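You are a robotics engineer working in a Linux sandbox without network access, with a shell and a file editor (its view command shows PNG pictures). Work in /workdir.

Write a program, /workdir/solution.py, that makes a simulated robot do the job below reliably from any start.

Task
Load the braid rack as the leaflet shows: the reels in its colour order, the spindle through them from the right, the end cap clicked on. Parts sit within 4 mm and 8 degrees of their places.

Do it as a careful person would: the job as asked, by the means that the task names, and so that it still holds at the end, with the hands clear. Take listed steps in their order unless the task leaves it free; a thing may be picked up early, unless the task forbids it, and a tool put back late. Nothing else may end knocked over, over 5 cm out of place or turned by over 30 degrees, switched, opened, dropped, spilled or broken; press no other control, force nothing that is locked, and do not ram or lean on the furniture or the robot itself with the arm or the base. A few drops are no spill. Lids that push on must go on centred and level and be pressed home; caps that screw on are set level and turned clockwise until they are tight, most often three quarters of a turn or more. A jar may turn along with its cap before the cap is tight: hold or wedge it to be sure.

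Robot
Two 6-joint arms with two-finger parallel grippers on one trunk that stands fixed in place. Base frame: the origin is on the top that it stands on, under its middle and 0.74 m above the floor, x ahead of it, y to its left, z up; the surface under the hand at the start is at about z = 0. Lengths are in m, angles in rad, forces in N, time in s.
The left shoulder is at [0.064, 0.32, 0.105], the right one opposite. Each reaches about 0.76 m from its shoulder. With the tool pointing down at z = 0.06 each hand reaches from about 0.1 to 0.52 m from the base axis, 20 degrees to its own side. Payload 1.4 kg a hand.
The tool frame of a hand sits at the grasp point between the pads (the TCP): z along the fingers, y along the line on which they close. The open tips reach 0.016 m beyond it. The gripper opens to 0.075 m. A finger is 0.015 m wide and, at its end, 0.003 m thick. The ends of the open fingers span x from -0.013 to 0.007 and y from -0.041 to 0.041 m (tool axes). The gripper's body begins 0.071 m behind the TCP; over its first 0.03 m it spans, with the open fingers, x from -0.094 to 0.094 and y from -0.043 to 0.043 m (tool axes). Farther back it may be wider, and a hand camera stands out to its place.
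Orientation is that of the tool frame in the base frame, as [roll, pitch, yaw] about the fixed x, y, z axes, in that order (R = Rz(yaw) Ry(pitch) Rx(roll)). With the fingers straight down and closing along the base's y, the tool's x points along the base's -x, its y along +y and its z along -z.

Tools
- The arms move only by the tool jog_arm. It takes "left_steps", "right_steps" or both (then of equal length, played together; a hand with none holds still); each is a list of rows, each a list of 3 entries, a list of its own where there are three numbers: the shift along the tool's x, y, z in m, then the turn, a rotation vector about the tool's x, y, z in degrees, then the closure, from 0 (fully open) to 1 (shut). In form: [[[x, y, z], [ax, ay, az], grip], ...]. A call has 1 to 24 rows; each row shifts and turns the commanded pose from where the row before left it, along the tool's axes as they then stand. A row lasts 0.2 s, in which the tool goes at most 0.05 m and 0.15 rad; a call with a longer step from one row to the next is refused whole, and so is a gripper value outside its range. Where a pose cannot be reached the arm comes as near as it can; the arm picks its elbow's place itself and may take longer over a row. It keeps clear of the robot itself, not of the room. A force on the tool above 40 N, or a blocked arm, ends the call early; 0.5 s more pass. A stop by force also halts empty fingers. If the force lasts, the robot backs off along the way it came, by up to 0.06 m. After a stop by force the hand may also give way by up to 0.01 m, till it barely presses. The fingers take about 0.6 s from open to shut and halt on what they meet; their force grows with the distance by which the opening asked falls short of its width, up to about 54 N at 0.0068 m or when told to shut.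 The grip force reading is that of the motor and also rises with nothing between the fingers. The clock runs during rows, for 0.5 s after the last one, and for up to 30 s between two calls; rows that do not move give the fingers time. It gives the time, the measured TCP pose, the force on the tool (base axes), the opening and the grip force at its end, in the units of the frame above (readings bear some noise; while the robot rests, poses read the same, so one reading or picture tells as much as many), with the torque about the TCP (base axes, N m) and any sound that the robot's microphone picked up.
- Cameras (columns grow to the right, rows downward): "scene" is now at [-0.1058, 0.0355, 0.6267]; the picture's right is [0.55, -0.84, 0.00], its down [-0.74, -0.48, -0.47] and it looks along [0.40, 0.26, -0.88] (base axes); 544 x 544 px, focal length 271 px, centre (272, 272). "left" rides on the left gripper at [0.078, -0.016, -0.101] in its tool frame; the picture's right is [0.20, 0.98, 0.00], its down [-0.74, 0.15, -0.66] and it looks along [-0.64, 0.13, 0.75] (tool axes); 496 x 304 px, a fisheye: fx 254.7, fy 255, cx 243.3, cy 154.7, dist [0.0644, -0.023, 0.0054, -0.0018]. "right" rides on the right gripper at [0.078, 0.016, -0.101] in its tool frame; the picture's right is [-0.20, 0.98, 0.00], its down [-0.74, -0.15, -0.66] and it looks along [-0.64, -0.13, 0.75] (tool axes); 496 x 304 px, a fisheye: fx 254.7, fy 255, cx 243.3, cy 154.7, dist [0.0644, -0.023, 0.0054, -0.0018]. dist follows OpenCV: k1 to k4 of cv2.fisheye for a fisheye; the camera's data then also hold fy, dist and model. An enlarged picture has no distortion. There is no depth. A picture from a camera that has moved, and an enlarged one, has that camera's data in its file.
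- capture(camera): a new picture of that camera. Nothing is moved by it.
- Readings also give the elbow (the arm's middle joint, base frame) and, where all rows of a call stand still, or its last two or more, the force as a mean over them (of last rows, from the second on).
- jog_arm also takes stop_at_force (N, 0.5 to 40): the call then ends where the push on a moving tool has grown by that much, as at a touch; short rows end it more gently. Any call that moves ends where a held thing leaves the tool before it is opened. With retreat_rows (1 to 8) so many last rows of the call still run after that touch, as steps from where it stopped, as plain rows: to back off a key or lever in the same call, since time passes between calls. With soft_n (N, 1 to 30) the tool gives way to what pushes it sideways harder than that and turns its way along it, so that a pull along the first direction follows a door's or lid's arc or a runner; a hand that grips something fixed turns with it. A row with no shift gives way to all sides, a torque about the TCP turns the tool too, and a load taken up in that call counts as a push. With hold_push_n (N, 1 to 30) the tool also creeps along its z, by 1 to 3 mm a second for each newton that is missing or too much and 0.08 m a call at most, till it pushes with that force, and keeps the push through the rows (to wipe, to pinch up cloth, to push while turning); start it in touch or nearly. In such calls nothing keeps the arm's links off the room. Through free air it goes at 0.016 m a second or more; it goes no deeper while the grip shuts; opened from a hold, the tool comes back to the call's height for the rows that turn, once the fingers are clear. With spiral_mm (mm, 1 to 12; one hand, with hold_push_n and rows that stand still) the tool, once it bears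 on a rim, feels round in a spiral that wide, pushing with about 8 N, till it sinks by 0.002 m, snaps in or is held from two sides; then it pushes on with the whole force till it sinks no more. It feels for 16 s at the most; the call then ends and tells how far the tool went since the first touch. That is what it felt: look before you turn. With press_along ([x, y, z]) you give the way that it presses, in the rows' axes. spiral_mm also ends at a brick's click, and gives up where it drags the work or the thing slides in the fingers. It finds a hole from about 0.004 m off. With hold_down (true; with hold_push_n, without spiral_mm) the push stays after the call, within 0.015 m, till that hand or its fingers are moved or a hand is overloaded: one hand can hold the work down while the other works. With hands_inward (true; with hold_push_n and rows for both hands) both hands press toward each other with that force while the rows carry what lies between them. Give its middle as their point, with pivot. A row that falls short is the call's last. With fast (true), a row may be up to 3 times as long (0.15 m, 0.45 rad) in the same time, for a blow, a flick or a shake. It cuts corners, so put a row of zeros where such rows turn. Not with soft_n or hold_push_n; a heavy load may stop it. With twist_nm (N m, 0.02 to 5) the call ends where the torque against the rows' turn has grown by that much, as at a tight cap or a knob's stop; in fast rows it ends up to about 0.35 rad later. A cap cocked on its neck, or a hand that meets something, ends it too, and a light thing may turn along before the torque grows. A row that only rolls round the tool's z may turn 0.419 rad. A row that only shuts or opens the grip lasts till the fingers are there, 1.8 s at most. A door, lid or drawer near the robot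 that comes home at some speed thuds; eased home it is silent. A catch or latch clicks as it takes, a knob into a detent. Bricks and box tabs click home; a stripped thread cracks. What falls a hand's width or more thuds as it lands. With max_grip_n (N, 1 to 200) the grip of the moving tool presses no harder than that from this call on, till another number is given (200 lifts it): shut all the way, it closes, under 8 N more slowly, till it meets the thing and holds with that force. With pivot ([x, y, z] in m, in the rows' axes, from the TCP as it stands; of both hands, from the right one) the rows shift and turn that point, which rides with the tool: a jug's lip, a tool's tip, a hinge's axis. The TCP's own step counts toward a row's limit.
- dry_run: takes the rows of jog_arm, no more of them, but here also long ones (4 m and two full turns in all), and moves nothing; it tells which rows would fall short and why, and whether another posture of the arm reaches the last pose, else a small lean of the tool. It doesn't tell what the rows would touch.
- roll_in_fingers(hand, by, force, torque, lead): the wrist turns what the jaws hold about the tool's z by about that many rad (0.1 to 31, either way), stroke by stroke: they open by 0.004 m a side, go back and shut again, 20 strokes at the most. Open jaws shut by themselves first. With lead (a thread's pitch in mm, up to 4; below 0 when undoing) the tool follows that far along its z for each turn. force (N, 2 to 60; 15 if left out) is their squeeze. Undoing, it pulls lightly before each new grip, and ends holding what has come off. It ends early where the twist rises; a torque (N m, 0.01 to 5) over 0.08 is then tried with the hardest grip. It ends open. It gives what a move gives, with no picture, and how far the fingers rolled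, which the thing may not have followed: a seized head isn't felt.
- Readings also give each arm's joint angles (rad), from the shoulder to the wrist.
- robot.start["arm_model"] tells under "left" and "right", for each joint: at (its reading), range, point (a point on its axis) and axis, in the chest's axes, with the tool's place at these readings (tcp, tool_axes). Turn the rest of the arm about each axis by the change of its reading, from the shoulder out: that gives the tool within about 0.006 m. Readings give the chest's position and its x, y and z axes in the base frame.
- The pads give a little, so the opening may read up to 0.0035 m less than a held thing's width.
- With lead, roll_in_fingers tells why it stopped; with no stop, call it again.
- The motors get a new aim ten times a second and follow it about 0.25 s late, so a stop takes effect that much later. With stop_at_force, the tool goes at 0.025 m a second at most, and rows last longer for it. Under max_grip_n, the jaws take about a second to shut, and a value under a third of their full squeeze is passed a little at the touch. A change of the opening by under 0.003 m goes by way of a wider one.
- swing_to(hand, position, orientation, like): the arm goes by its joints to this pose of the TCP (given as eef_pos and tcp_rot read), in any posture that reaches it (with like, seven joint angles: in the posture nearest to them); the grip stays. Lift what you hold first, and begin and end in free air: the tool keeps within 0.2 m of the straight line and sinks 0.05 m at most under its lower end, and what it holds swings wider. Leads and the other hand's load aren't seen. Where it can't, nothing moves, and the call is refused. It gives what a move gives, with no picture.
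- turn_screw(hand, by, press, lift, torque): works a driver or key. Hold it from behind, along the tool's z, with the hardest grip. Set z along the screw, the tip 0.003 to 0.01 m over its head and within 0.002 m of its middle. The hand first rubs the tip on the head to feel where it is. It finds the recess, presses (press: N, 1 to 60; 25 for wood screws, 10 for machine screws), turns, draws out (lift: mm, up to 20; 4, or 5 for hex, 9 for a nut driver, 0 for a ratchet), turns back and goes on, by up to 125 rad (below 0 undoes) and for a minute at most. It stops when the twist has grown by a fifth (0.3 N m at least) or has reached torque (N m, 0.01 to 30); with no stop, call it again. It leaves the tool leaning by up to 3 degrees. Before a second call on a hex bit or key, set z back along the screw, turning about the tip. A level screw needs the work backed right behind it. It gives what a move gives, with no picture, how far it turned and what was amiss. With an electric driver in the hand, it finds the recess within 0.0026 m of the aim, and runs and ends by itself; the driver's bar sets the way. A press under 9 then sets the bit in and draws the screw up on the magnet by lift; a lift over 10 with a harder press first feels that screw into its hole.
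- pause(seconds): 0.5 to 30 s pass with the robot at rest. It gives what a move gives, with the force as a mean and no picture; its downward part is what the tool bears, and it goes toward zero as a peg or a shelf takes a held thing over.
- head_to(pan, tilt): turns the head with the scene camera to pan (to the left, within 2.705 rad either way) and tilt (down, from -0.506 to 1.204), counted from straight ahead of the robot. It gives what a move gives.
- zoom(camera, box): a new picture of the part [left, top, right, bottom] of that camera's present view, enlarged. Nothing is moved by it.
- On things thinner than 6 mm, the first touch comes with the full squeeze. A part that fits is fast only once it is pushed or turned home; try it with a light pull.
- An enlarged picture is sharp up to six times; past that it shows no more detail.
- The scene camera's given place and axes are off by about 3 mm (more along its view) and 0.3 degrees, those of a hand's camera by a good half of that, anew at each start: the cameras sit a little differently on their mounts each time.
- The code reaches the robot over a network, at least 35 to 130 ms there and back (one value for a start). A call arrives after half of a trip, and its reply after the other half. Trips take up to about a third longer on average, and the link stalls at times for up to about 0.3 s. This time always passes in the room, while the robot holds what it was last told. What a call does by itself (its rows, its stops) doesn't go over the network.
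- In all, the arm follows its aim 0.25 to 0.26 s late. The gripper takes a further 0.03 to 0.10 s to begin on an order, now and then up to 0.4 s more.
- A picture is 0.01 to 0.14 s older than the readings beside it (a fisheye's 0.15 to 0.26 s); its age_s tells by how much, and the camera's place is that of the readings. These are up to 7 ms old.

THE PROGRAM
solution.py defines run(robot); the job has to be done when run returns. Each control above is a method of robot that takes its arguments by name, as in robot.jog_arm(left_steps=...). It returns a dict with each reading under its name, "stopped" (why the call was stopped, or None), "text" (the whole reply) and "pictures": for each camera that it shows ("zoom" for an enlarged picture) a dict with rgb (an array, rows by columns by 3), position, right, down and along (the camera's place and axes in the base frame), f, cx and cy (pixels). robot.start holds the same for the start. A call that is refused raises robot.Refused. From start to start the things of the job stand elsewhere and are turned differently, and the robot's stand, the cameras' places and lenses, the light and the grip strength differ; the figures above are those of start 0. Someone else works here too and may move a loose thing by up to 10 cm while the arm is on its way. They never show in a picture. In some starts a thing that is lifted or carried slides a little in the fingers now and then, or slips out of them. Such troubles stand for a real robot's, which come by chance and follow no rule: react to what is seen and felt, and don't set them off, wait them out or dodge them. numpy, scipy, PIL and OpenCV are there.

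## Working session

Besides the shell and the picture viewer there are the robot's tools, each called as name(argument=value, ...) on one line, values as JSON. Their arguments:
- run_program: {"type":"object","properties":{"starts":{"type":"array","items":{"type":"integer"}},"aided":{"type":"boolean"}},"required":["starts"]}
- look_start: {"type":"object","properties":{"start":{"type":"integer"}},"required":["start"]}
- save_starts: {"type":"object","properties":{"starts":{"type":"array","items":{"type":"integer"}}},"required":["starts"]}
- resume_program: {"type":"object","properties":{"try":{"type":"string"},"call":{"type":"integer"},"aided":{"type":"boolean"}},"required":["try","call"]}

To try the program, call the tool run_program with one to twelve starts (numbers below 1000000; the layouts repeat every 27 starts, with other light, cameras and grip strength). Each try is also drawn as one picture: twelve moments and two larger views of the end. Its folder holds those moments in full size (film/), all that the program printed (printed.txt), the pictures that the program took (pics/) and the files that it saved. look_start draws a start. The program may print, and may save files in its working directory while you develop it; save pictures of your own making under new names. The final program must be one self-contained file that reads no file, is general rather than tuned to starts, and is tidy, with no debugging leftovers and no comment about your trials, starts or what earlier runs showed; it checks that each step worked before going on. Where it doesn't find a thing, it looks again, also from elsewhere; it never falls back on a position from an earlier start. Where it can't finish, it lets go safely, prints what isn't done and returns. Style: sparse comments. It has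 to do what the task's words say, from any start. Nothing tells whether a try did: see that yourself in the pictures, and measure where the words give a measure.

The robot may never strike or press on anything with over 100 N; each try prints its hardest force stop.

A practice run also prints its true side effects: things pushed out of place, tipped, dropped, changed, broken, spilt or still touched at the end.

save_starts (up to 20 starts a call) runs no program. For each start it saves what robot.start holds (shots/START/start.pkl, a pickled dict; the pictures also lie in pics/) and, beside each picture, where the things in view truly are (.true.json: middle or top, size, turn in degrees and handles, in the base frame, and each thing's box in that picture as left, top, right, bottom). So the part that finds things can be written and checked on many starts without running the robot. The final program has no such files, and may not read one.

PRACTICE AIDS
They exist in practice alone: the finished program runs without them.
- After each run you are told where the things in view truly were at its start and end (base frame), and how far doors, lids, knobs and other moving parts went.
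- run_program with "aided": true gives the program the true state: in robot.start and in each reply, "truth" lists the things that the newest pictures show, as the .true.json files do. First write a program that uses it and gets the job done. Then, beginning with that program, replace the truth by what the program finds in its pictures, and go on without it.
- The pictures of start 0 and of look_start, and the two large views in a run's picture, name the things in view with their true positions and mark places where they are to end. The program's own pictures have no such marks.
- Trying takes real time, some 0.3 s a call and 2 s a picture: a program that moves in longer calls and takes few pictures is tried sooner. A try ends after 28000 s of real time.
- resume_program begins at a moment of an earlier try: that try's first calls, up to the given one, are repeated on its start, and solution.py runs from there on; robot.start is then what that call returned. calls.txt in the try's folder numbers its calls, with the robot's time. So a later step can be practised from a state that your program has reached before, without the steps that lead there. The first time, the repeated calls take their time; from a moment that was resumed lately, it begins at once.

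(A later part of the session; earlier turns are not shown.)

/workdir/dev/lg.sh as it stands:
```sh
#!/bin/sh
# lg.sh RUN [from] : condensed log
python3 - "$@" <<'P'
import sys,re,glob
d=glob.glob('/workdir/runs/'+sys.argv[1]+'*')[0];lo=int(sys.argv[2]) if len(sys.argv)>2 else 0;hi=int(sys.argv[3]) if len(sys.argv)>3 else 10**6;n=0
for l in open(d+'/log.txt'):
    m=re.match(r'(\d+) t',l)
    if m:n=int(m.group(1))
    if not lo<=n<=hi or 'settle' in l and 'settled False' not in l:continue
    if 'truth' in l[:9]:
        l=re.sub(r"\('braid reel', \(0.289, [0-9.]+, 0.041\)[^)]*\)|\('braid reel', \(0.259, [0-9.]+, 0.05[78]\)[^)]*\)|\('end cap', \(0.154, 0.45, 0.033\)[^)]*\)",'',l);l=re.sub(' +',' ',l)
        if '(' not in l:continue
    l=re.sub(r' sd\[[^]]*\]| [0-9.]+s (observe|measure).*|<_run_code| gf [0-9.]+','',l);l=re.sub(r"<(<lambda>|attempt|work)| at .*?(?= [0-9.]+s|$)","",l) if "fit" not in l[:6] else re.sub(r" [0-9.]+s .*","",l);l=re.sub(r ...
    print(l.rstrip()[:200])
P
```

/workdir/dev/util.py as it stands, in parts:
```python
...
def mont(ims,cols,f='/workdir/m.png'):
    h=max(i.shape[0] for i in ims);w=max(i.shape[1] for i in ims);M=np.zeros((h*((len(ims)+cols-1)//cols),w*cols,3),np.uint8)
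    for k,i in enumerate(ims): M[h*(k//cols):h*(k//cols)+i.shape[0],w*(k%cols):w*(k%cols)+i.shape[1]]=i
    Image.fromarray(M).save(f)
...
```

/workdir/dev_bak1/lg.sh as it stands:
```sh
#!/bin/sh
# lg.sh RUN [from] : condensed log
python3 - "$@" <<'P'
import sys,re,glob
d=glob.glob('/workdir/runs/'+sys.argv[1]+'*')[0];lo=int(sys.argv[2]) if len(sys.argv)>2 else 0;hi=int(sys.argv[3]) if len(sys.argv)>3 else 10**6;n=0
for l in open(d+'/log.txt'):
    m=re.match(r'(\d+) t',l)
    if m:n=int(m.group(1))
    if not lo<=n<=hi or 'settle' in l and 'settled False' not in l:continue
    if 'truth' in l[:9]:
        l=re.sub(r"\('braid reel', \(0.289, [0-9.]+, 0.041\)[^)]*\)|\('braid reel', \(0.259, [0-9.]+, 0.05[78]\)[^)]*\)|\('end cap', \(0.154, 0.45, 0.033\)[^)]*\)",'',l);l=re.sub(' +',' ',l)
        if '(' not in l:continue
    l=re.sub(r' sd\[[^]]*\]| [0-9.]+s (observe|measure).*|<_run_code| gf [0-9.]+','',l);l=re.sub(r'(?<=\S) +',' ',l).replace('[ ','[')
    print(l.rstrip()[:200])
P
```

View /workdir/m.png

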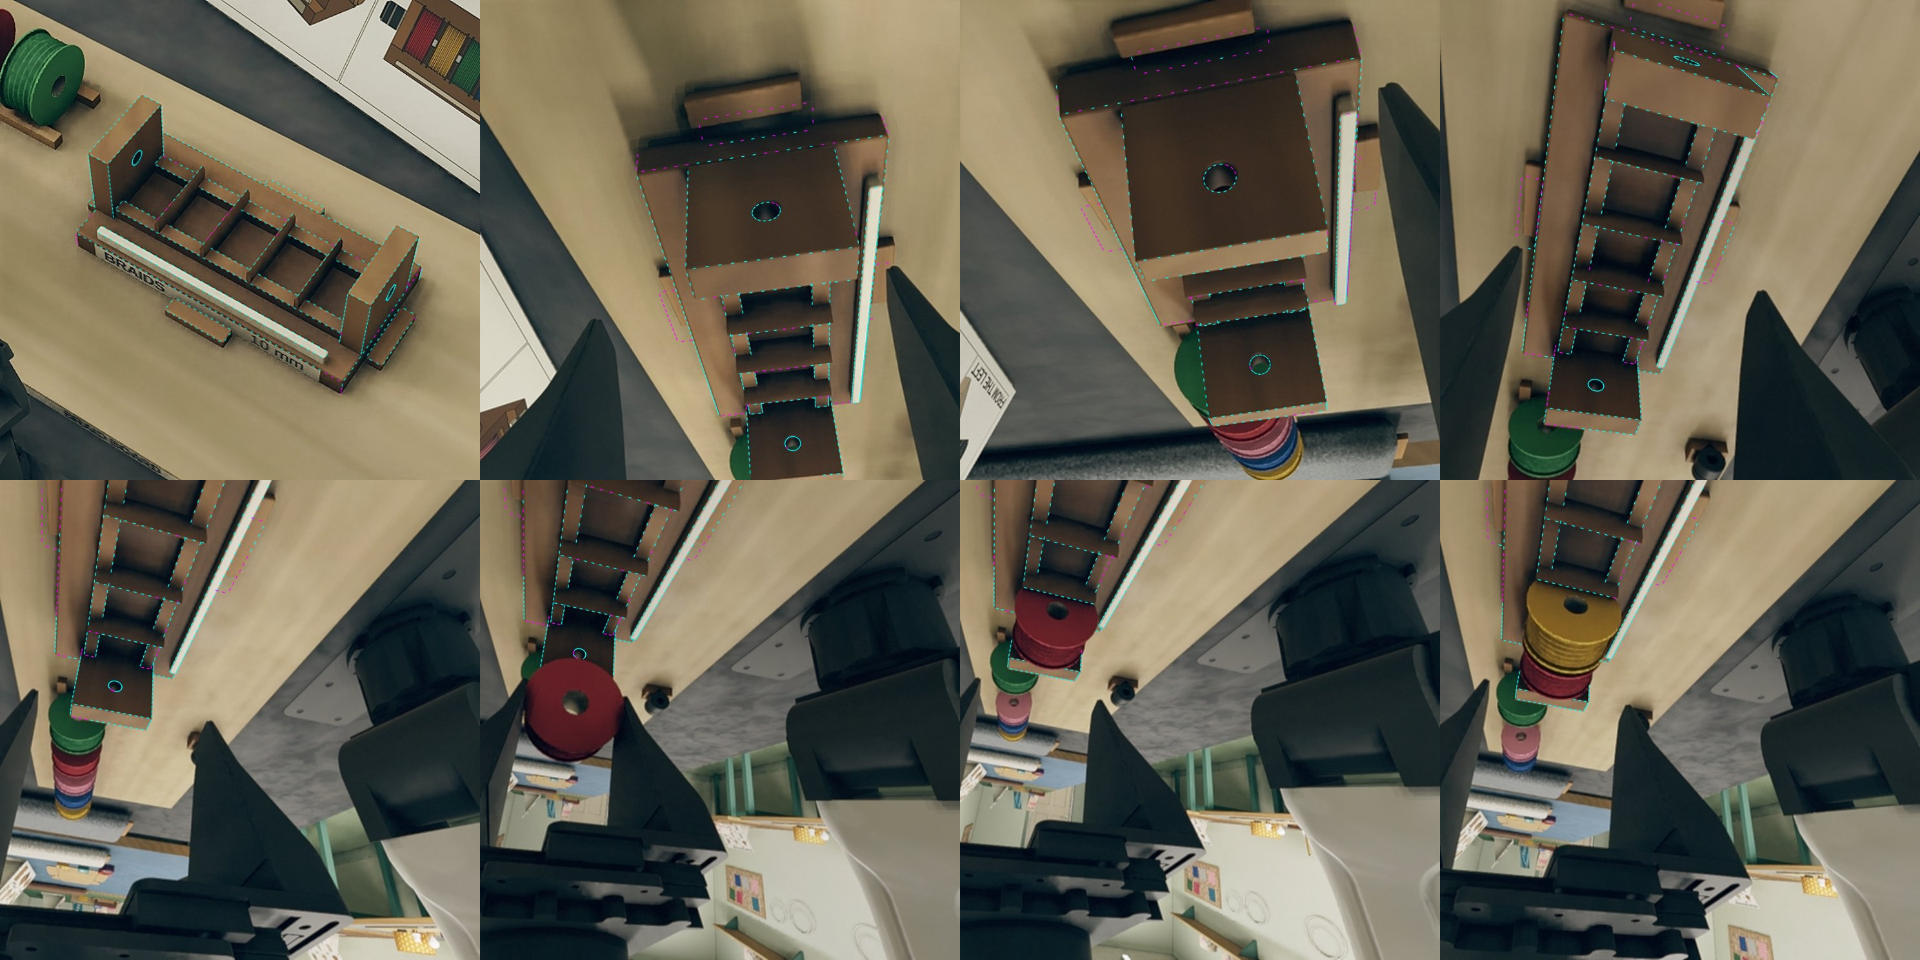

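```bash
cd /workdir; for s in 102 103 106 107 108; do echo == $s; grep -n "checkpoint\|TROUBLE\|!!" runs/022_start$s/log.txt | cut -c1-200 | awk '!/stops so far/ || c++<3' | head -30; done; for d in runs/022_start*; do echo $d; dev/lg.sh $(basename $d) 0 15 | grep "rack call"| cut -c1-130; done
```

```text
== 102
3:  !! 4 None ['right hand out of reach, approached as far as the arm can: row 16 (row 16: joint 4 at its end (1 is at the shoulder); short by 0.01 m and 0.017 rad)']
53:##### checkpoint red call 40
73:  !! 55 stopped in row 2 (left hand): the held thing left the tool; the commanded pose is now the measured one ['stopped in row 2 (left hand): the held thing left the tool; the commanded pose is no
76:TROUBLE the red is not in the hand
129:##### checkpoint yellow call 89
190:##### checkpoint green call 130
243:##### checkpoint blue call 163
297:##### checkpoint pink call 197
350:##### checkpoint spindle call 230
540:TROUBLE the spindle does not enter the rack
738:TROUBLE the spindle does not enter the rack
931:TROUBLE the spindle does not enter the rack
== 103
44:##### checkpoint red call 36
92:##### checkpoint yellow call 64
138:##### checkpoint green call 90
186:##### checkpoint blue call 118
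201:  !! 128 stopped in row 14 (left hand): the held thing left the tool; the commanded pose is now the measured one ['stopped in row 14 (left hand): the held thing left the tool; the commanded pose i
204:TROUBLE the blue is not in the hand
266:##### checkpoint pink call 170
320:##### checkpoint spindle call 204
437:##### checkpoint cap call 288
478:  !! 317 None ['heard: snap']
== 106
50:##### checkpoint red call 39
65:  !! 49 stopped in row 5 (left hand): the held thing left the tool; the commanded pose is now the measured one ['stopped in row 5 (left hand): the held thing left the tool; the commanded pose is no
69:TROUBLE the red is not in the hand
87:  !! 64 stopped in row 5 (left hand): the held thing left the tool; the commanded pose is now the measured one ['stopped in row 5 (left hand): the held thing left the tool; the commanded pose is no
91:TROUBLE the red is not in the hand
142:##### checkpoint yellow call 97
187:##### checkpoint green call 122
235:##### checkpoint blue call 150
283:##### checkpoint pink call 178
333:##### checkpoint spindle call 208
461:##### checkpoint cap call 300
512:  !! 333 None ['heard: snap']
== 107
50:##### checkpoint red call 39
70:  !! 52 None ['left hand out of reach, approached as far as the arm can: row 1 (row 1: joint 4, 6 at its end (1 is at the shoulder); short by 0.012 m and 0.07 rad)']
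72:  !! 53 None ['left hand out of reach, approached as far as the arm can: row 1 (row 1: joint 4, 6 at its end (1 is at the shoulder); short by 0.01 m and 0.07 rad)']
74:  !! 54 None ['left hand out of reach, approached as far as the arm can: row 1 (row 1: joint 4, 6 at its end (1 is at the shoulder); short by 0.01 m and 0.07 rad)']
76:  !! 55 None ['left hand out of reach, approached as far as the arm can: row 1 (row 1: joint 4, 6 at its end (1 is at the shoulder); short by 0.009 m and 0.07 rad)']
78:  !! 56 None ['left hand out of reach, approached as far as the arm can: row 1 (row 1: joint 4, 6 at its end (1 is at the shoulder); short by 0.008 m and 0.07 rad)']
85:  !! 59 None ['left hand out of reach, approached as far as the arm can: row 1 (row 1: joint 6 at its end (1 is at the shoulder); short by 0.008 m and 0.087 rad)']
87:  !! 60 None ['left hand out of reach, approached as far as the arm can: row 1 (row 1: joint 6 at its end (1 is at the shoulder); short by 0.008 m and 0.087 rad)']
89:  !! 61 None ['left hand out of reach, approached as far as the arm can: row 1 (row 1: joint 6 at its end (1 is at the shoulder); short by 0.006 m and 0.087 rad)']
91:  !! 62 None ['left hand out of reach, approached as far as the arm can: row 1 (row 1: joint 6 at its end (1 is at the shoulder); short by 0.007 m and 0.087 rad)']
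93:  !! 63 None ['left hand out of reach, approached as far as the arm can: row 1 (row 1: joint 6 at its end (1 is at the shoulder); short by 0.006 m and 0.07 rad)']
101:  !! 67 None ['left hand out of reach, approached as far as the arm can: row 1 (row 1: joint 4, 6 at its end (1 is at the shoulder); short by 0.003 m and 0.035 rad)']
113:  !! 75 None ['left hand out of reach, approached as far as the arm can: row 1 (row 1: joint 6 at its end (1 is at the shoulder); short by 0.002 m and 0.052 rad)']
115:  !! 76 None ['left hand out of reach, approached as far as the arm can: row 1 (row 1: joint 6 at its end (1 is at the shoulder); short by 0.002 m and 0.052 rad)']
117:  !! 77 None ['left hand out of reach, approached as far as the arm can: row 1 (row 1: joint 6 at its end (1 is at the shoulder); short by 0.002 m and 0.052 rad)']
126:##### checkpoint yellow call 81
193:##### checkpoint green call 128
258:##### checkpoint blue call 173
325:##### checkpoint pink call 220
358:  !! 244 stopped in row 4 (left hand): the force on the tool passed its limit at 52 N (the readings are from after the stop); the commanded pose is now the measured one ['stops so far: 1, the hard
361:  !! 245 None ['stops so far: 1, the hardest at 52 N']
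363:  !! 246 None ['stops so far: 1, the hardest at 52 N']
416:##### checkpoint spindle call 268
593:##### checkpoint cap call 353
== 108
44:##### checkpoint red call 36
91:##### checkpoint yellow call 63
137:##### checkpoint green call 89
186:##### checkpoint blue call 118
231:##### checkpoint pink call 143
283:##### checkpoint spindle call 175
422:##### checkpoint cap call 272
666:TROUBLE the cap was not heard to click on
717:  !! 498 None ['left hand out of reach, approached as far as the arm can: row 2 (row 2: the arm would meet the other arm; short by 0.003 m and 0.0 rad)']
726:  !! 504 None ['left hand out of reach, approached as far as the arm can: row 1 (row 1: the arm would meet the other arm; short by 0.007 m and 0.14 rad)']
730:  !! 506 None ['left hand out of reach, approached as far as the arm can: row 1 (row 1: the arm would meet the other arm; short by 0.007 m and 0.087 rad)']
733:  !! 507 None ['left hand out of reach, approached as far as the arm can: row 1 (row 1: the arm would meet the other arm; short by 0.011 m and 0.14 rad)']
735:  !! 508 None ['left hand out of reach, approached as far as the arm can: row 1 (row 1: the arm would meet the other arm; short by 0.009 m and 0.14 rad)']
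737:  !! 509 None ['left hand out of reach, approached as far as the arm can: row 1 (row 1: the arm would meet the other arm; short by 0.01 m and 0.14 rad)']
739:  !! 510 None ['left hand out of reach, approached as far as the arm can: row 1 (row 1: the arm would meet the other arm; short by 0.009 m and 0.14 rad)']
741:  !! 511 None ['left hand out of reach, approached as far as the arm can: row 1 (row 1: the arm would meet the other arm; short by 0.009 m and 0.14 rad)']
745:  !! 513 None ['left hand out of reach, approached as far as the arm can: row 1 (row 1: the arm would meet the other arm; short by 0.008 m and 0.105 rad)']
748:  !! 514 None ['left hand out of reach, approached as far as the arm can: row 1 (row 1: the arm would meet the other arm; short by 0.01 m and 0.14 rad)']
750:  !! 515 None ['left hand out of reach, approached as far as the arm can: row 1 (row 1: the arm would meet the other arm; short by 0.01 m and 0.14 rad)']
752:  !! 516 None ['left hand out of reach, approached as far as the arm can: row 1 (row 1: the arm would meet the other arm; short by 0.01 m and 0.14 rad)']
754:  !! 517 None ['left hand out of reach, approached as far as the arm can: row 1 (row 1: the arm would meet the other arm; short by 0.011 m and 0.14 rad)']
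756:  !! 518 None ['left hand out of reach, approached as far as the arm can: row 1 (row 1: the arm would meet the other arm; short by 0.01 m and 0.14 rad)']
760:TROUBLE the cap was missed
811:  !! 556 None ['left hand out of reach, approached as far as the arm can: row 3 (row 3: the arm would meet the other arm; short by 0.026 m and 0.0 rad)']
820:TROUBLE not found: cap
runs/022_start100
  fit001 rack call2 share 0.84 sup 515 chi 2 d[4.8 -2.3 3.2 -0.1 -0.2 -2.1] at [258.9 247.9 13.2] ax[-0.1 -0. ]
  fit002 rack call2 share 0.84 sup 516 chi 0 d[-0. -0.1 0.1 -0. -0. -0. ] at [258.8 247.8 13.3] ax[-0.1 -0.1]
  fit003 rack call5 share 0.74 sup 347 chi 17 d[-0.6 23.8 19.1 5.6 -2.2 -4.7] at [258.2 271.7 32.3] ax[-4.7 5.6]
  fit004 rack call7 share 0.70 sup 303 chi 12 d[-9.9 -1.8 -5.1 0.4 -0.2 0. ] at [249. 246.1 8.2] ax[-0.1 0.3]
  fit006 rack call12 share 0.72 sup 386 chi 5 d[2.9 6.3 0.8 1. -3. -3.9] at [261.7 254.1 14.1] ax[-4. 1.1]
  fit007 rack call14 share 0.76 sup 245 chi 1 d[1.3 0.3 0.6 0.1 -0.4 0.1] at [260.2 248.1 13.9] ax[0. 0.]
runs/022_start101
  fit001 rack call2 share 0.84 sup 515 chi 2 d[7.8 -1.1 -0.3 -0. -0.1 -1.7] at [253.9 253.1 9.7] ax[0.3 -0. ]
  fit002 rack call2 share 0.84 sup 516 chi 0 d[-0. -0.1 0.1 -0. -0. -0. ] at [253.8 253.1 9.8] ax[0.3 -0.1]
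  fit003 rack call5 share 0.79 sup 410 chi 0 d[3.8 6.4 9.6 1.7 0.2 -0.7] at [257.6 259.5 19.3] ax[-0.5 1.7]
  fit004 rack call7 share 0.78 sup 341 chi 1 d[0.5 0.6 0.9 0.4 0.1 -0.2] at [254.4 253.7 10.6] ax[0.1 0.3]
  fit006 rack call12 share 0.79 sup 433 chi 2 d[8.2 0.7 2.7 2.1 -1.7 -0.8] at [262.1 253.8 12.5] ax[-0.5 2. ]
  fit007 rack call14 share 0.82 sup 258 chi 2 d[-1.3 1.2 -0.5 0.4 0.3 -0.5] at [252.6 254.3 9.2] ax[-0.2 0.3]
runs/022_start102
  fit001 rack call2 share 0.82 sup 506 chi 3 d[6.5 -2.2 -2.5 -0.1 -0.2 -2.4] at [260.5 244. 7.5] ax[-0.4 -0.1]
  fit002 rack call2 share 0.82 sup 508 chi 0 d[-0.1 -0.1 0.2 -0.1 -0. -0. ] at [260.5 243.9 7.6] ax[-0.4 -0.2]
  fit003 rack call5 share 0.74 sup 349 chi 3 d[-0.2 24.3 9.8 2.2 -0.7 -0.7] at [260.4 268.2 17.3] ax[-1.1 2. ]
  fit004 rack call7 share 0.74 sup 323 chi 5 d[-4.4 4.4 6.1 1.3 -0.7 0.4] at [256. 248.3 13.7] ax[0. 1.1]
  fit006 rack call12 share 0.77 sup 405 chi 3 d[3.9 6.3 7.9 1.5 -2.2 -3.6] at [264.4 250.2 15.6] ax[-3.9 1.4]
  fit007 rack call14 share 0.79 sup 247 chi 1 d[-2.6 0.5 -0.4 0.1 0.5 -0.3] at [257.9 244.4 7.2] ax[-0.7 -0.1]
runs/022_start103
  fit001 rack call2 share 0.82 sup 506 chi 3 d[3.6 -2.5 7.3 -0.1 -0.2 -1.6] at [255.7 251.6 17.3] ax[0.4 -0.1]
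  fit002 rack call2 share 0.82 sup 508 chi 0 d[-0.1 -0.2 0.3 -0.1 -0.1 -0.1] at [255.5 251.5 17.6] ax[0.4 -0.2]
  fit003 rack call5 share 0.77 sup 426 chi 1 d[5. -3.2 -2.1 0.6 1. 0.3] at [260.6 248.3 15.6] ax[0.7 0.5]
  fit004 rack call7 share 0.77 sup 335 chi 1 d[0.6 -0.5 -3.2 -0.4 0.4 -0.3] at [256.1 251. 14.4] ax[0.1 -0.5]
  fit006 rack call12 share 0.79 sup 434 chi 1 d[8.2 -0.4 -1.4 0.9 -1.4 1. ] at [263.7 251.1 16.2] ax[1.4 0.8]
  fit007 rack call14 share 0.82 sup 262 chi 1 d[-0.3 0.9 -0.5 0.2 0.2 -0.5] at [255.2 252.3 17.1] ax[-0.1 0. ]
runs/022_start104
  fit001 rack call2 share 0.82 sup 507 chi 1 d[4.4 -1.4 0.7 0. -0.1 -2.1] at [256.4 244.8 10.7] ax[-0.1 0. ]
  fit002 rack call2 share 0.82 sup 508 chi 0 d[0. 0. -0.1 0. -0. 0. ] at [256.5 244.8 10.7] ax[-0.1 0. ]
  fit003 rack call5 share 0.78 sup 407 chi 5 d[3.1 25.2 12.7 4.2 1.6 -2. ] at [259.6 270. 23.4] ax[-2.2 4.2]
  fit004 rack call7 share 0.75 sup 322 chi 7 d[-7.6 -10.3 -8.1 -1.3 1. -0.1] at [248.9 234.6 2.6] ax[-0.2 -1.2]
  fit006 rack call12 share 0.75 sup 424 chi 5 d[-3.6 6.5 -1.2 -0.2 3.8 1.6] at [252.9 251.3 9.5] ax[1.5 -0.1]
  fit007 rack call14 share 0.80 sup 252 chi 1 d[0.6 0.7 0.6 0.1 0.1 -0.1] at [257.1 245.5 11.2] ax[-0.2 0.1]
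runs/022_start105
  fit001 rack call2 share 0.79 sup 488 chi 2 d[6.9 -0.3 -0.7 -0.1 -0.2 -1.7] at [256.9 250. 9.3] ax[0.3 -0.1]
  fit002 rack call2 share 0.80 sup 490 chi 0 d[-0. -0.1 0.1 -0.1 -0. -0. ] at [256.9 249.9 9.4] ax[0.3 -0.1]
  fit003 rack call5 share 0.73 sup 375 chi 1 d[-2.9 11.9 12.8 2.7 -0.4 1.4] at [253.9 261.9 22.2] ax[1.7 2.6]
  fit004 rack call7 share 0.74 sup 321 chi 0 d[-1.2 -1.1 -1.5 0. 0.1 -0.1] at [255.7 248.7 7.9] ax[0.2 -0.1]
  fit006 rack call12 share 0.76 sup 424 chi 2 d[1.7 4.3 0. 1.6 1.6 -0.8] at [258.6 254.2 9.5] ax[-0.6 1.4]
  fit007 rack call14 share 0.82 sup 259 chi 2 d[-0.6 2.1 0.4 0.2 0.3 -0.1] at [256.2 252. 9.8] ax[0.2 0.1]
runs/022_start106
  fit001 rack call2 share 0.79 sup 489 chi 2 d[5.9 -0.4 0.6 -0.1 -0.2 -2.1] at [261.9 249.8 10.6] ax[-0.1 -0.1]
  fit002 rack call2 share 0.79 sup 490 chi 0 d[-0.1 -0.1 0.2 -0.1 -0. -0. ] at [261.8 249.7 10.8] ax[-0.1 -0.1]
  fit003 rack call5 share 0.75 sup 393 chi 0 d[0.2 1. 11.8 1.2 -0. 0.5] at [262. 250.7 22.6] ax[0.4 1.1]
  fit004 rack call7 share 0.75 sup 328 chi 1 d[0.7 2.4 -0.9 0.2 0.2 -0.1] at [262.5 252.1 10. ] ax[-0.2 0. ]
  fit006 rack call12 share 0.77 sup 438 chi 2 d[-5.1 10.9 -3.3 2.7 2.1 -0.6] at [256.7 260.6 7.4] ax[-0.8 2.6]
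  fit007 rack call14 share 0.78 sup 248 chi 7 d[-1.9 3.5 0.5 0.8 0.5 -0.7] at [259.9 253.1 11.3] ax[-0.8 0.6]
runs/022_start107
  fit001 rack call2 share 0.82 sup 508 chi 2 d[4.5 -1.4 1.4 0.1 -0.2 -2.6] at [258.5 248.8 11.4] ax[-0.6 0.1]
  fit002 rack call2 share 0.82 sup 509 chi 0 d[0.1 0.1 -0.2 0.1 -0. 0. ] at [258.7 248.9 11.1] ax[-0.5 0.1]
  fit003 rack call5 share 0.80 sup 395 chi 1 d[-0.6 18.2 15.7 3.1 -0.7 -0.4] at [258.2 267. 26.8] ax[-0.9 3.3]
  fit004 rack call7 share 0.81 sup 351 chi 0 d[-0.5 -2. -1.9 -0.1 0.2 -0.2] at [258.2 246.9 9.3] ax[-0.7 0. ]
  fit006 rack call12 share 0.80 sup 448 chi 1 d[1.8 7.2 2.6 1. -1. 1.5] at [260.5 256.1 13.8] ax[1. 1.1]
  fit007 rack call14 share 0.82 sup 260 chi 2 d[0.5 1.1 1.2 0.2 0.1 -0.3] at [259.2 250. 12.3] ax[-0.8 0.3]
runs/022_start108
  fit001 rack call2 share 0.80 sup 491 chi 3 d[4.3 -2. 2.1 -0.1 -0.2 -1.9] at [264.4 252.2 12.1] ax[0.1 -0.1]
  fit002 rack call2 share 0.80 sup 493 chi 0 d[-0.1 -0.1 0.2 -0.1 -0.1 -0. ] at [264.3 252. 12.3] ax[0.1 -0.1]
  fit003 rack call5 share 0.69 sup 351 chi 1 d[-2.3 -1.8 0.3 0.5 1.4 -2. ] at [262. 250.3 12.6] ax[-1.9 0.3]
  fit004 rack call7 share 0.70 sup 304 chi 2 d[1.5 1.9 -1.6 -0. -0.5 -0.1] at [265.8 253.9 10.8] ax[0. -0.2]
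  fit006 rack call12 share 0.78 sup 439 chi 2 d[-9.7 -2.2 -2.2 0.2 2.8 -2.3] at [254.6 249.8 10.1] ax[-2.2 -0. ]
  fit007 rack call14 share 0.79 sup 250 chi 1 d[-2. 0.7 -0.3 0.1 0.5 -0.3] at [262.3 252.7 12.1] ax[-0.2 -0.1]
runs/022_start109
  fit001 rack call2 share 0.81 sup 501 chi 1 d[4.2 -0.9 0.2 0. -0.1 -2.1] at [258.2 251.2 10.2] ax[-0.1 0. ]
  fit002 rack call2 share 0.81 sup 502 chi 0 d[0.1 0.1 -0.2 0.1 -0. 0. ] at [258.3 251.3 10. ] ax[-0.1 0.1]
  fit003 rack call5 share 0.71 sup 352 chi 2 d[2.6 9.5 17.1 2.3 -1.4 -2. ] at [260.9 260.8 27.1] ax[-2.1 2.4]
  fit004 rack call7 share 0.72 sup 314 chi 0 d[-2.3 -1.2 -2.5 -0.2 0.1 0.1] at [256. 250.1 7.5] ax[0.1 -0.2]
  fit006 rack call12 share 0.78 sup 400 chi 1 d[4.3 -0.6 2.9 0.7 -2. -1.9] at [262.6 250.8 12.9] ax[-2. 0.8]
  fit007 rack call14 share 0.81 sup 257 chi 2 d[-1.2 1.9 0.1 0.3 0.2 -0.3] at [257.1 253.2 10.1] ax[-0.4 0.3]
runs/022_start110
  fit001 rack call2 share 0.82 sup 505 chi 2 d[2.9 -3.6 3.2 0.1 -0.2 -2.2] at [259. 250.5 13.2] ax[-0.2 0.1]
  fit002 rack call2 share 0.82 sup 505 chi 0 d[0.1 0.1 -0.1 0.1 -0. 0. ] at [259.1 250.6 13.1] ax[-0.1 0.1]
  fit003 rack call5 share 0.77 sup 425 chi 1 d[7.4 -6.3 0.1 -0.1 1.3 -1.6] at [266.5 244.3 13.2] ax[-1.7 0. ]
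  fit004 rack call7 share 0.77 sup 336 chi 1 d[0.6 1.5 -1.5 -0.1 0.4 -0.1] at [259.7 252.1 11.6] ax[-0.3 -0. ]
  fit006 rack call12 share 0.78 sup 425 chi 1 d[5.5 0.6 1.5 0.6 -2.3 0.5] at [264.6 251.2 14.6] ax[0.3 0.7]
  fit007 rack call14 share 0.80 sup 250 chi 1 d[-0.4 0.9 -0.3 0.1 0.1 -0.3] at [258.7 251.5 12.8] ax[-0.4 0.2]
runs/022_start4
  fit001 rack call2 share 0.82 sup 508 chi 2 d[5.5 -1.6 1.5 -0. -0.2 -2. ] at [255.6 250.6 11.5] ax[0. -0.]
  fit002 rack call2 share 0.82 sup 509 chi 0 d[0. -0. 0. -0. -0. -0.] at [255.6 250.6 11.5] ax[0. -0.]
  fit003 rack call5 share 0.67 sup 329 chi 3 d[0.8 22.5 18.8 3.9 -2.7 1.7] at [256.4 273.1 30.3] ax[1.8 3.8]
  fit004 rack call7 share 0.69 sup 303 chi 1 d[-1.2 -0.7 -1.4 0.3 -0.2 0. ] at [254.5 249.9 10.1] ax[0.1 0.3]
  fit006 rack call12 share 0.76 sup 437 chi 10 d[-10.1 11.2 -3.2 1.9 6.3 -1.2] at [245.6 261.8 8.2] ax[-1.3 1.8]
  fit007 rack call14 share 0.82 sup 275 chi 4 d[-0.4 1. 2. 0.4 0.2 -0.5] at [255.3 251.6 13.5] ax[-0.5 0.4]
```

```bash
cd /workdir; python3 - <<'P'
exec(open('dev/util.py').read())
ims=[]
for s in (102,104,4):
    d=f'runs/022_start{s}/'
    ims+= [cv2.resize(np.array(Image.open(glob.glob(d+f'fit{n:03d}_*.jpg')[0])),(420,420)) for n in (2,3,4,6)]
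mont(ims,4)
P
```

```text
(no output)
```

View /workdir/m.png

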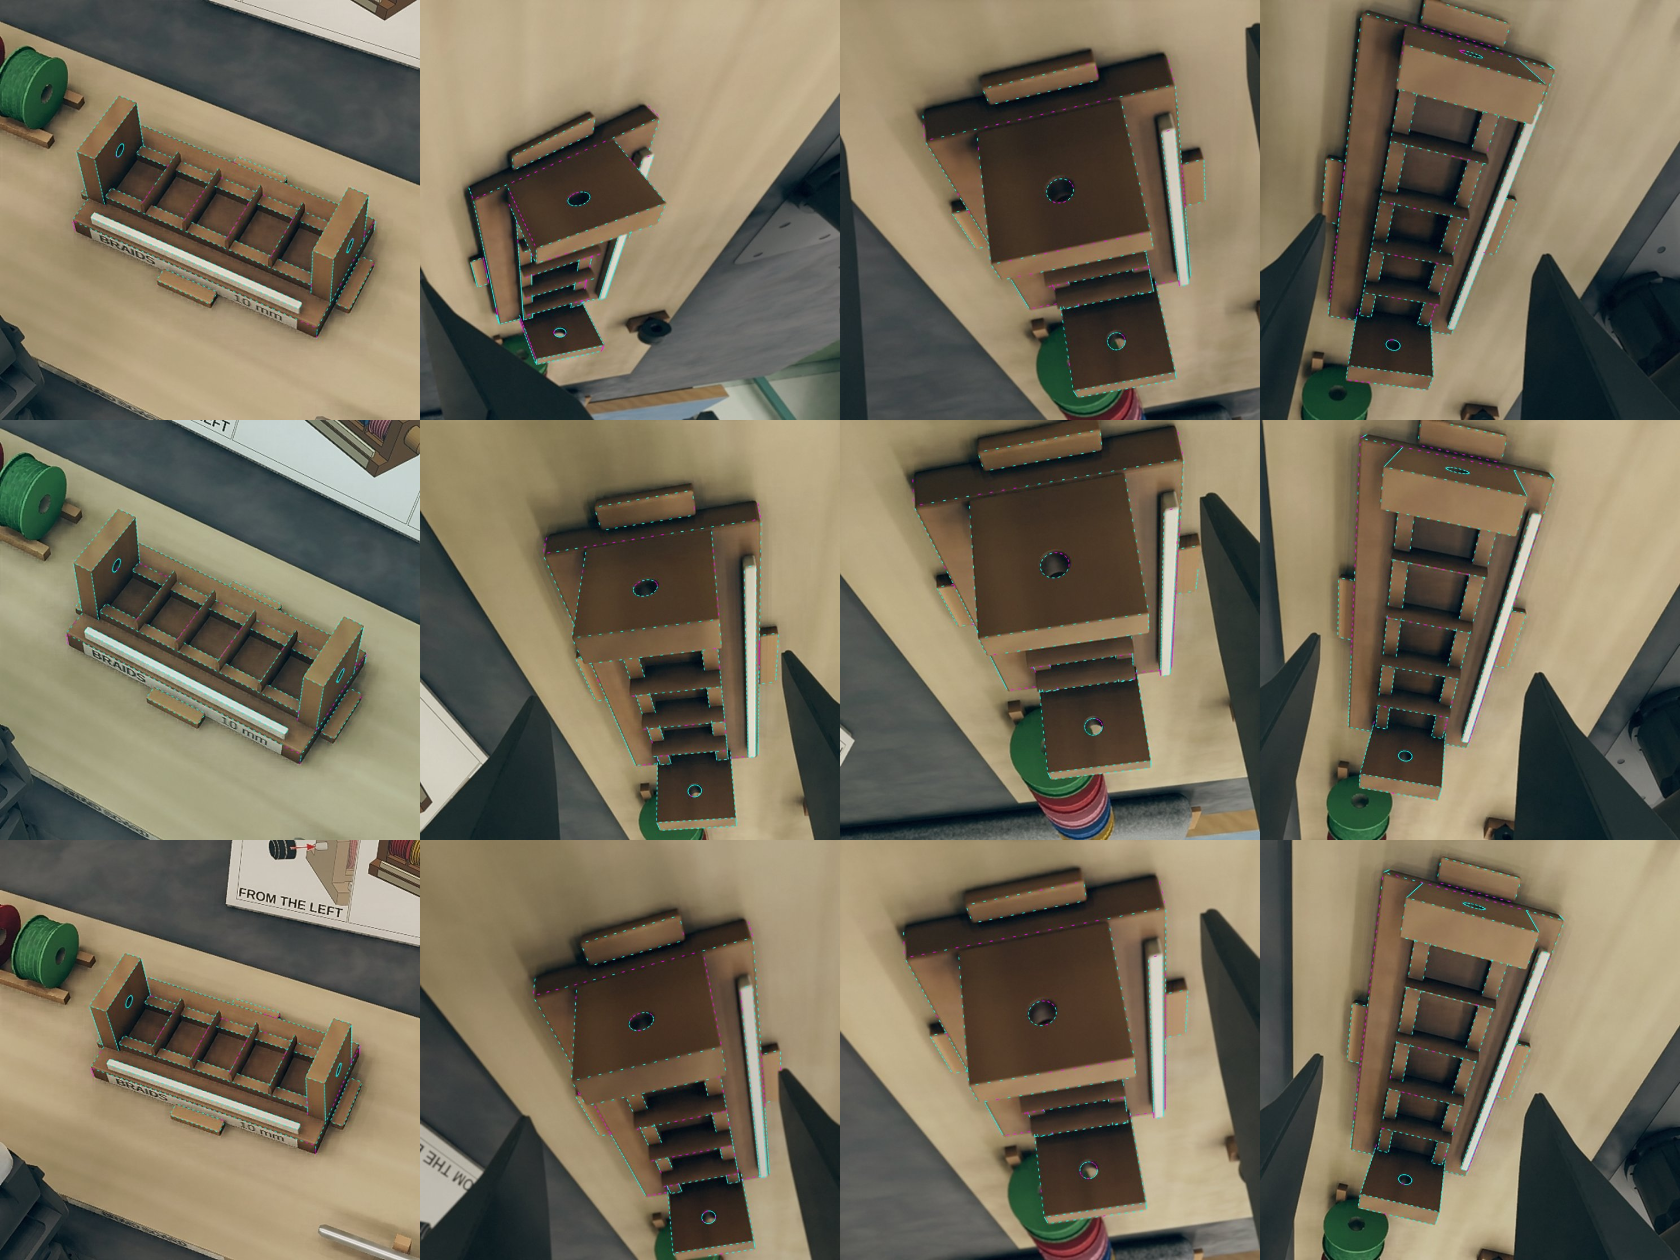

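```bash
cd /workdir; dev/lg.sh 022_start102 230 290 | cut -c1-165
```

```text
230 t388.6 l travel<park tcp[266.1 494.1 127.3] lag[-4. -3.1 3.4][-1.1 0.4 -0.1] F[-1.4 -1.5 -1.9] gap 74.9
##### checkpoint spindle call 230
  fit126 spindle call232 share 0.72 sup 116 chi 1 d[-0.9 -0.6 2.6 -0.1 -0. 1.7] at [154.6 19.4 32.3] ax[-0.3 -0.1]
  fit127 spindle call232 share 0.72 sup 116 chi 0 d[-0. -0. 0.1 0.1 0. 0. ] at [154.6 19.4 32.4] ax[-0.3 0. ]
233 t394.2 r travel<pick<thread_spindle tcp[145.4 -105.8 118.1] lag[9.9 18.4 -8.2][3.4 -1.6 -0.6] F[0.4 0.9 0.8] gap 75.0
  fit128 spindle call234 share 0.76 sup 128 chi 1 d[-0.1 4.4 5.6 0. -0. -0.2] at [154.5 23.8 38. ] ax[-0.5 0.1]
  fit129 spindle call234 share 0.76 sup 128 chi 0 d[-0. -0. 0. 0. -0. 0.] at [154.5 23.8 38.1] ax[-0.5 0.1]
235 t398.4 r move<pick<thread_spindle tcp[142. -99.8 80.6] lag[11.3 18.2 -9.8][3.1 -1.7 -0.6] F[0.4 0.5 0.3] gap 75.0
  fit130 spindle call239 share 0.74 sup 122 chi 3 d[-1. -2.7 -1.3 -0.4 0. -0.1] at [153.5 21.2 36.8] ax[-0.6 -0.4]
240 t403.8 r move<pick<thread_spindle tcp[143.5 -100. 54.3] lag[9.4 16.4 -9.7][2.1 -1.4 0. ] F[0.9 1.4 -0.7] gap 75.0
244 t408.2 r set_grip<pick<thread_spindle tcp[151.7 -84.7 43.1] lag[13.2 20.1 -7.8][2.8 -2.5 -0.2] F[-0.1 1.1 0.5] gap 22.9 {'max_grip_n': 200}
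245 t410.0 r move<pick<thread_spindle tcp[143.8 -96.2 128.3] lag[9.2 12.5 -8.8][2.2 -1.7 -0.6] F[0.2 -0.4 -2.1] gap 22.9
246 t411.4 r travel<thread_spindle tcp[245.8 -100.5 107.6] lag[9.7 19.5 -5.4][3.7 -2.2 0.4] F[-1.3 -1.9 -1.9] gap 22.9
  fit131 spindle call247 share 0.74 sup 75 chi 0 d[-0.8 0.2 0.4 0.1 0. 0.1] at [247. 5. 94.8] ax[-0.7 -4. ]
  fit132 rack call247 share 0.78 sup 72 chi 0 d[-2.8 0.6 -0.6 -0.1 -0.2 0.4] at [257.7 244.5 7. ] ax[-0. -0.3]
248 t416.9 r move<bring<approach<thread_spindle tcp[246.6 -96.2 65.4] lag[11.3 18.9 -3.3][3.6 -2. 0.1] F[0.3 0.5 -0.8] gap 22.9
  fit133 spindle call253 share 0.71 sup 73 chi 0 d[0.1 0.3 -0.5 -0.2 -0. -0.1] at [258.4 30.3 55.1] ax[-0.4 -0. ]
  fit134 rack call253 share 0.73 sup 83 chi 0 d[1. 0.1 -0.6 -0. -0.1 -0.1] at [261.5 244. 7. ] ax[-0.5 -0.3]
254 t423.7 r slide<approach<thread_spindle tcp[258. -84.6 63.1] lag[10.6 13.9 -4.1][2.8 -1.7 0. ] F[0.6 1.5 -0.9] gap 22.9
  fit135 spindle call255 share 0.73 sup 76 chi 0 d[-0. 0. 0.1 0. 0. -0. ] at [260.8 21.9 58.2] ax[-1.5 0.3]
  fit136 rack call255 share 0.75 sup 73 chi 2 d[2.6 -0.4 0.3 0.1 0. -0.4] at [263. 243.5 8. ] ax[-0.8 -0.2]
  fit137 rack call256 share 0.82 sup 318 chi 0 d[0.1 0.6 -0.2 0. -0. -0. ] at [260.5 244.5 7.5] ax[-0.4 -0.2]
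  fit138 spindle call256 share 0.79 sup 89 chi 1 d[0.1 -0.4 1.2 -0.2 -0. 0.1] at [259.6 21.9 59.2] ax[-1.1 0.1]
257 t428.5 r nudge<line_up<approach<thread_spindle tcp[257.4 -85.7 62.1] lag[9.3 15.1 -5.3][2.6 -1.5 0.2] F[-0.6 -0.6 0.3] gap 22.9
258 t429.5 r nudge<line_up<approach<thread_spindle tcp[256. -87.4 58.8] lag[10. 16.1 -3.8][2.7 -1.7 0.2] F[-0.7 -1.4 -1. ] gap 22.9
  fit139 spindle call259 share 0.74 sup 77 chi 1 d[0.1 0. -1.2 0. -0. -0.1] at [258.3 19. 52.6] ax[-1.3 -0.4]
  fit140 rack call259 share 0.75 sup 76 chi 1 d[0.7 -0.5 -1.1 -0.1 0.1 -0.1] at [261.1 243.4 6.6] ax[-0.5 -0.3]
  fit141 rack call260 share 0.82 sup 321 chi 0 d[0. 0.7 -0.2 0. -0. 0. ] at [260.5 244.5 7.4] ax[-0.4 -0.2]
  fit142 spindle call260 share 0.81 sup 93 chi 0 d[0. 0.2 0.6 -0. -0. 0. ] at [258.1 19.5 53.9] ax[-1.1 -0.3]
261 t433.6 r nudge<line_up<approach<thread_spindle tcp[256. -86.8 59.3] lag[9.6 16. -3.2][2.8 -1.8 0.3] F[0.8 -0.1 -0.6] gap 22.9
262 t434.6 r nudge<line_up<approach<thread_spindle tcp[256. -86.3 59.7] lag[9.7 15.8 -2.9][2.9 -1.9 0.2] F[-0.2 0.3 -2. ] gap 22.9
  fit143 spindle call263 share 0.74 sup 77 chi 0 d[0. 0. -0.6 0.1 -0. -0. ] at [257.8 20.2 53.9] ax[-1. -0.2]
  fit144 rack call263 share 0.75 sup 78 chi 2 d[-0.1 0.3 1. 0. -0.2 -0. ] at [260.3 244.2 8.6] ax[-0.4 -0.2]
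  fit145 rack call264 share 0.81 sup 318 chi 0 d[0. 0.6 -0.2 0. -0. -0. ] at [260.5 244.5 7.4] ax[-0.4 -0.2]
  fit146 spindle call264 share 0.83 sup 93 chi 0 d[0. -0.3 0.9 0. -0. 0. ] at [257.9 19.6 54.3] ax[-1.1 -0.2]
265 t439.2 r nudge<line_up<approach<thread_spindle tcp[255.5 -87. 60.8] lag[10. 16.4 -3.9][3. -1.9 0.3] F[-0.1 0.7 -2.3] gap 22.9
266 t440.2 r slide<thread_spindle tcp[254.2 -97.5 61.3] lag[10.7 15.7 -4.2][3.1 -1.6 0.3] F[0.4 1.1 -0.6] gap 22.9
267 t441.2 r move<bring<approach<thread_spindle tcp[245.7 -92.1 66.8] lag[12.1 15.5 -5.7][2. -1.6 -0.9] F[-0.9 -1.6 -1.9] gap 22.9
  fit147 spindle call271 share 0.73 sup 76 chi 1 d[-0. 0. -0.8 0. -0. -0. ] at [259.6 29.9 54.5] ax[-0.4 -0.3]
  fit148 rack call271 share 0.77 sup 65 chi 2 d[-4.4 1.1 0.4 0. -0.1 0.5] at [256. 245. 8.] ax[0.1 -0.2]
272 t446.9 r slide<approach<thread_spindle tcp[262. -87.4 60.2] lag[11.8 15. -3.1][2.9 -2.2 -0.1] F[0.5 0.6 -1.7] gap 22.9
  fit149 spindle call273 share 0.75 sup 78 chi 0 d[0. 0. -0.2 -0. 0. -0. ] at [265.3 18.9 54.1] ax[-1.8 -0.4]
  fit150 rack call273 share 0.73 sup 68 chi 2 d[3.2 -0.6 0.5 0. 0.1 -0.4] at [263.7 243.3 8.1] ax[-0.8 -0.2]
  fit151 rack call274 share 0.82 sup 320 chi 0 d[0. 0.6 -0.2 0. -0. 0. ] at [260.5 244.5 7.5] ax[-0.4 -0.2]
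  fit152 spindle call274 share 0.80 sup 92 chi 0 d[0.1 0.4 0.2 -0.2 -0. 0.1] at [263.7 19.9 54. ] ax[-1.4 -0.6]
275 t451.1 r nudge<line_up<approach<thread_spindle tcp[258.6 -87.8 60.7] lag[11.1 16.1 -3. ][2.9 -2.1 0.2] F[1.5 1.3 -1.5] gap 22.9
276 t452.1 r nudge<line_up<approach<thread_spindle tcp[256.1 -88.5 60.3] lag[11.5 16.7 -2.3][3. -2.1 0.1] F[0.7 0.8 -0.3] gap 22.9
  fit153 spindle call277 share 0.72 sup 75 chi 0 d[0.1 -0. -0.3 0.1 -0. -0.1] at [257.9 17.9 54.4] ax[-1. -0.3]
  fit154 rack call277 share 0.75 sup 76 chi 1 d[-1.6 0.4 0.4 -0. 0. 0.1] at [258.9 244.3 8. ] ax[-0.3 -0.2]
  fit155 rack call278 share 0.82 sup 320 chi 0 d[0. 0.6 -0.2 0. -0. -0. ] at [260.5 244.5 7.4] ax[-0.4 -0.2]
  fit156 spindle call278 share 0.81 sup 91 chi 0 d[-0. -0.2 0.6 -0.1 -0. 0. ] at [258.8 17.3 54.8] ax[-1.1 -0.4]
279 t455.8 r nudge<line_up<approach<thread_spindle tcp[257.2 -88.6 61.2] lag[10.7 16.5 -3.1][2.9 -2. 0.1] F[1. 0.7 -0.7] gap 22.9
280 t456.8 r nudge<line_up<approach<thread_spindle tcp[255.6 -89.9 61.2] lag[11.4 17.8 -3.6][2.8 -1.9 0.2] F[1.2 0.6 -0.3] gap 22.9
  fit157 spindle call281 share 0.74 sup 77 chi 0 d[-0. -0. -0.4 0.1 -0. 0. ] at [257.4 16.4 55.7] ax[-1. -0.1]
  fit158 rack call281 share 0.76 sup 82 chi 0 d[0.4 0.1 0.4 0. 0. -0.1] at [260.9 244. 8.1] ax[-0.4 -0.2]
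  fit159 rack call282 share 0.82 sup 320 chi 0 d[0. 0.5 -0.2 0. -0. -0. ] at [260.5 244.4 7.5] ax[-0.4 -0.2]
  fit160 spindle call282 share 0.83 sup 97 chi 0 d[0. 0.1 0.2 -0.1 -0. 0. ] at [257.2 16.4 55.7] ax[-0.9 -0.2]
283 t460.2 r slide<thread_spindle tcp[256.9 -101.4 63. ] lag[10.4 16.5 -5.3][2.8 -1.5 0.3] F[0.7 1.7 -0.8] gap 22.9
284 t461.3 r move<bring<approach<thread_spindle tcp[246.4 -91.3 68.5] lag[11.8 14.1 -5.2][1.9 -1.8 -0.8] F[-1.5 -0.5 -1.6] gap 22.9
  fit161 spindle call288 share 0.71 sup 74 chi 0 d[0.1 0. -0.3 0.1 -0. -0. ] at [258.7 28.7 56.1] ax[-0.3 -0.5]
  fit162 rack call288 share 0.77 sup 81 chi 0 d[-1.7 0.1 -0.6 -0.1 -0. 0.3] at [258.8 244. 7. ] ax[-0.1 -0.3]
289 t466.7 r slide<approach<thread_spindle tcp[260.7 -87.8 62.6] lag[10.9 15.8 -3.1][3. -1.9 0. ] F[1.3 1.6 -0.1] gap 22.9
  fit163 spindle call290 share 0.75 sup 78 chi 0 d[0.1 0. -0.2 -0.1 0. -0. ] at [264.3 18.4 56.6] ax[-1.9 -0.4]
  fit164 rack call290 share 0.76 sup 71 chi 2 d[3. -0.5 0.5 0.1 0.1 -0.4] at [263.4 243.4 8.2] ax[-0.8 -0.2]
  fit165 rack call291 share 0.82 sup 320 chi 0 d[0. 0.6 -0.2 0. -0. -0. ] at [260.5 244.5 7.5] ax[-0.4 -0.2]
  fit166 spindle call291 share 0.80 sup 90 chi 0 d[-0.1 -0.5 -0. -0.1 -0. 0. ] at [262.7 18.5 56.2] ax[-1.5 -0.6]
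```

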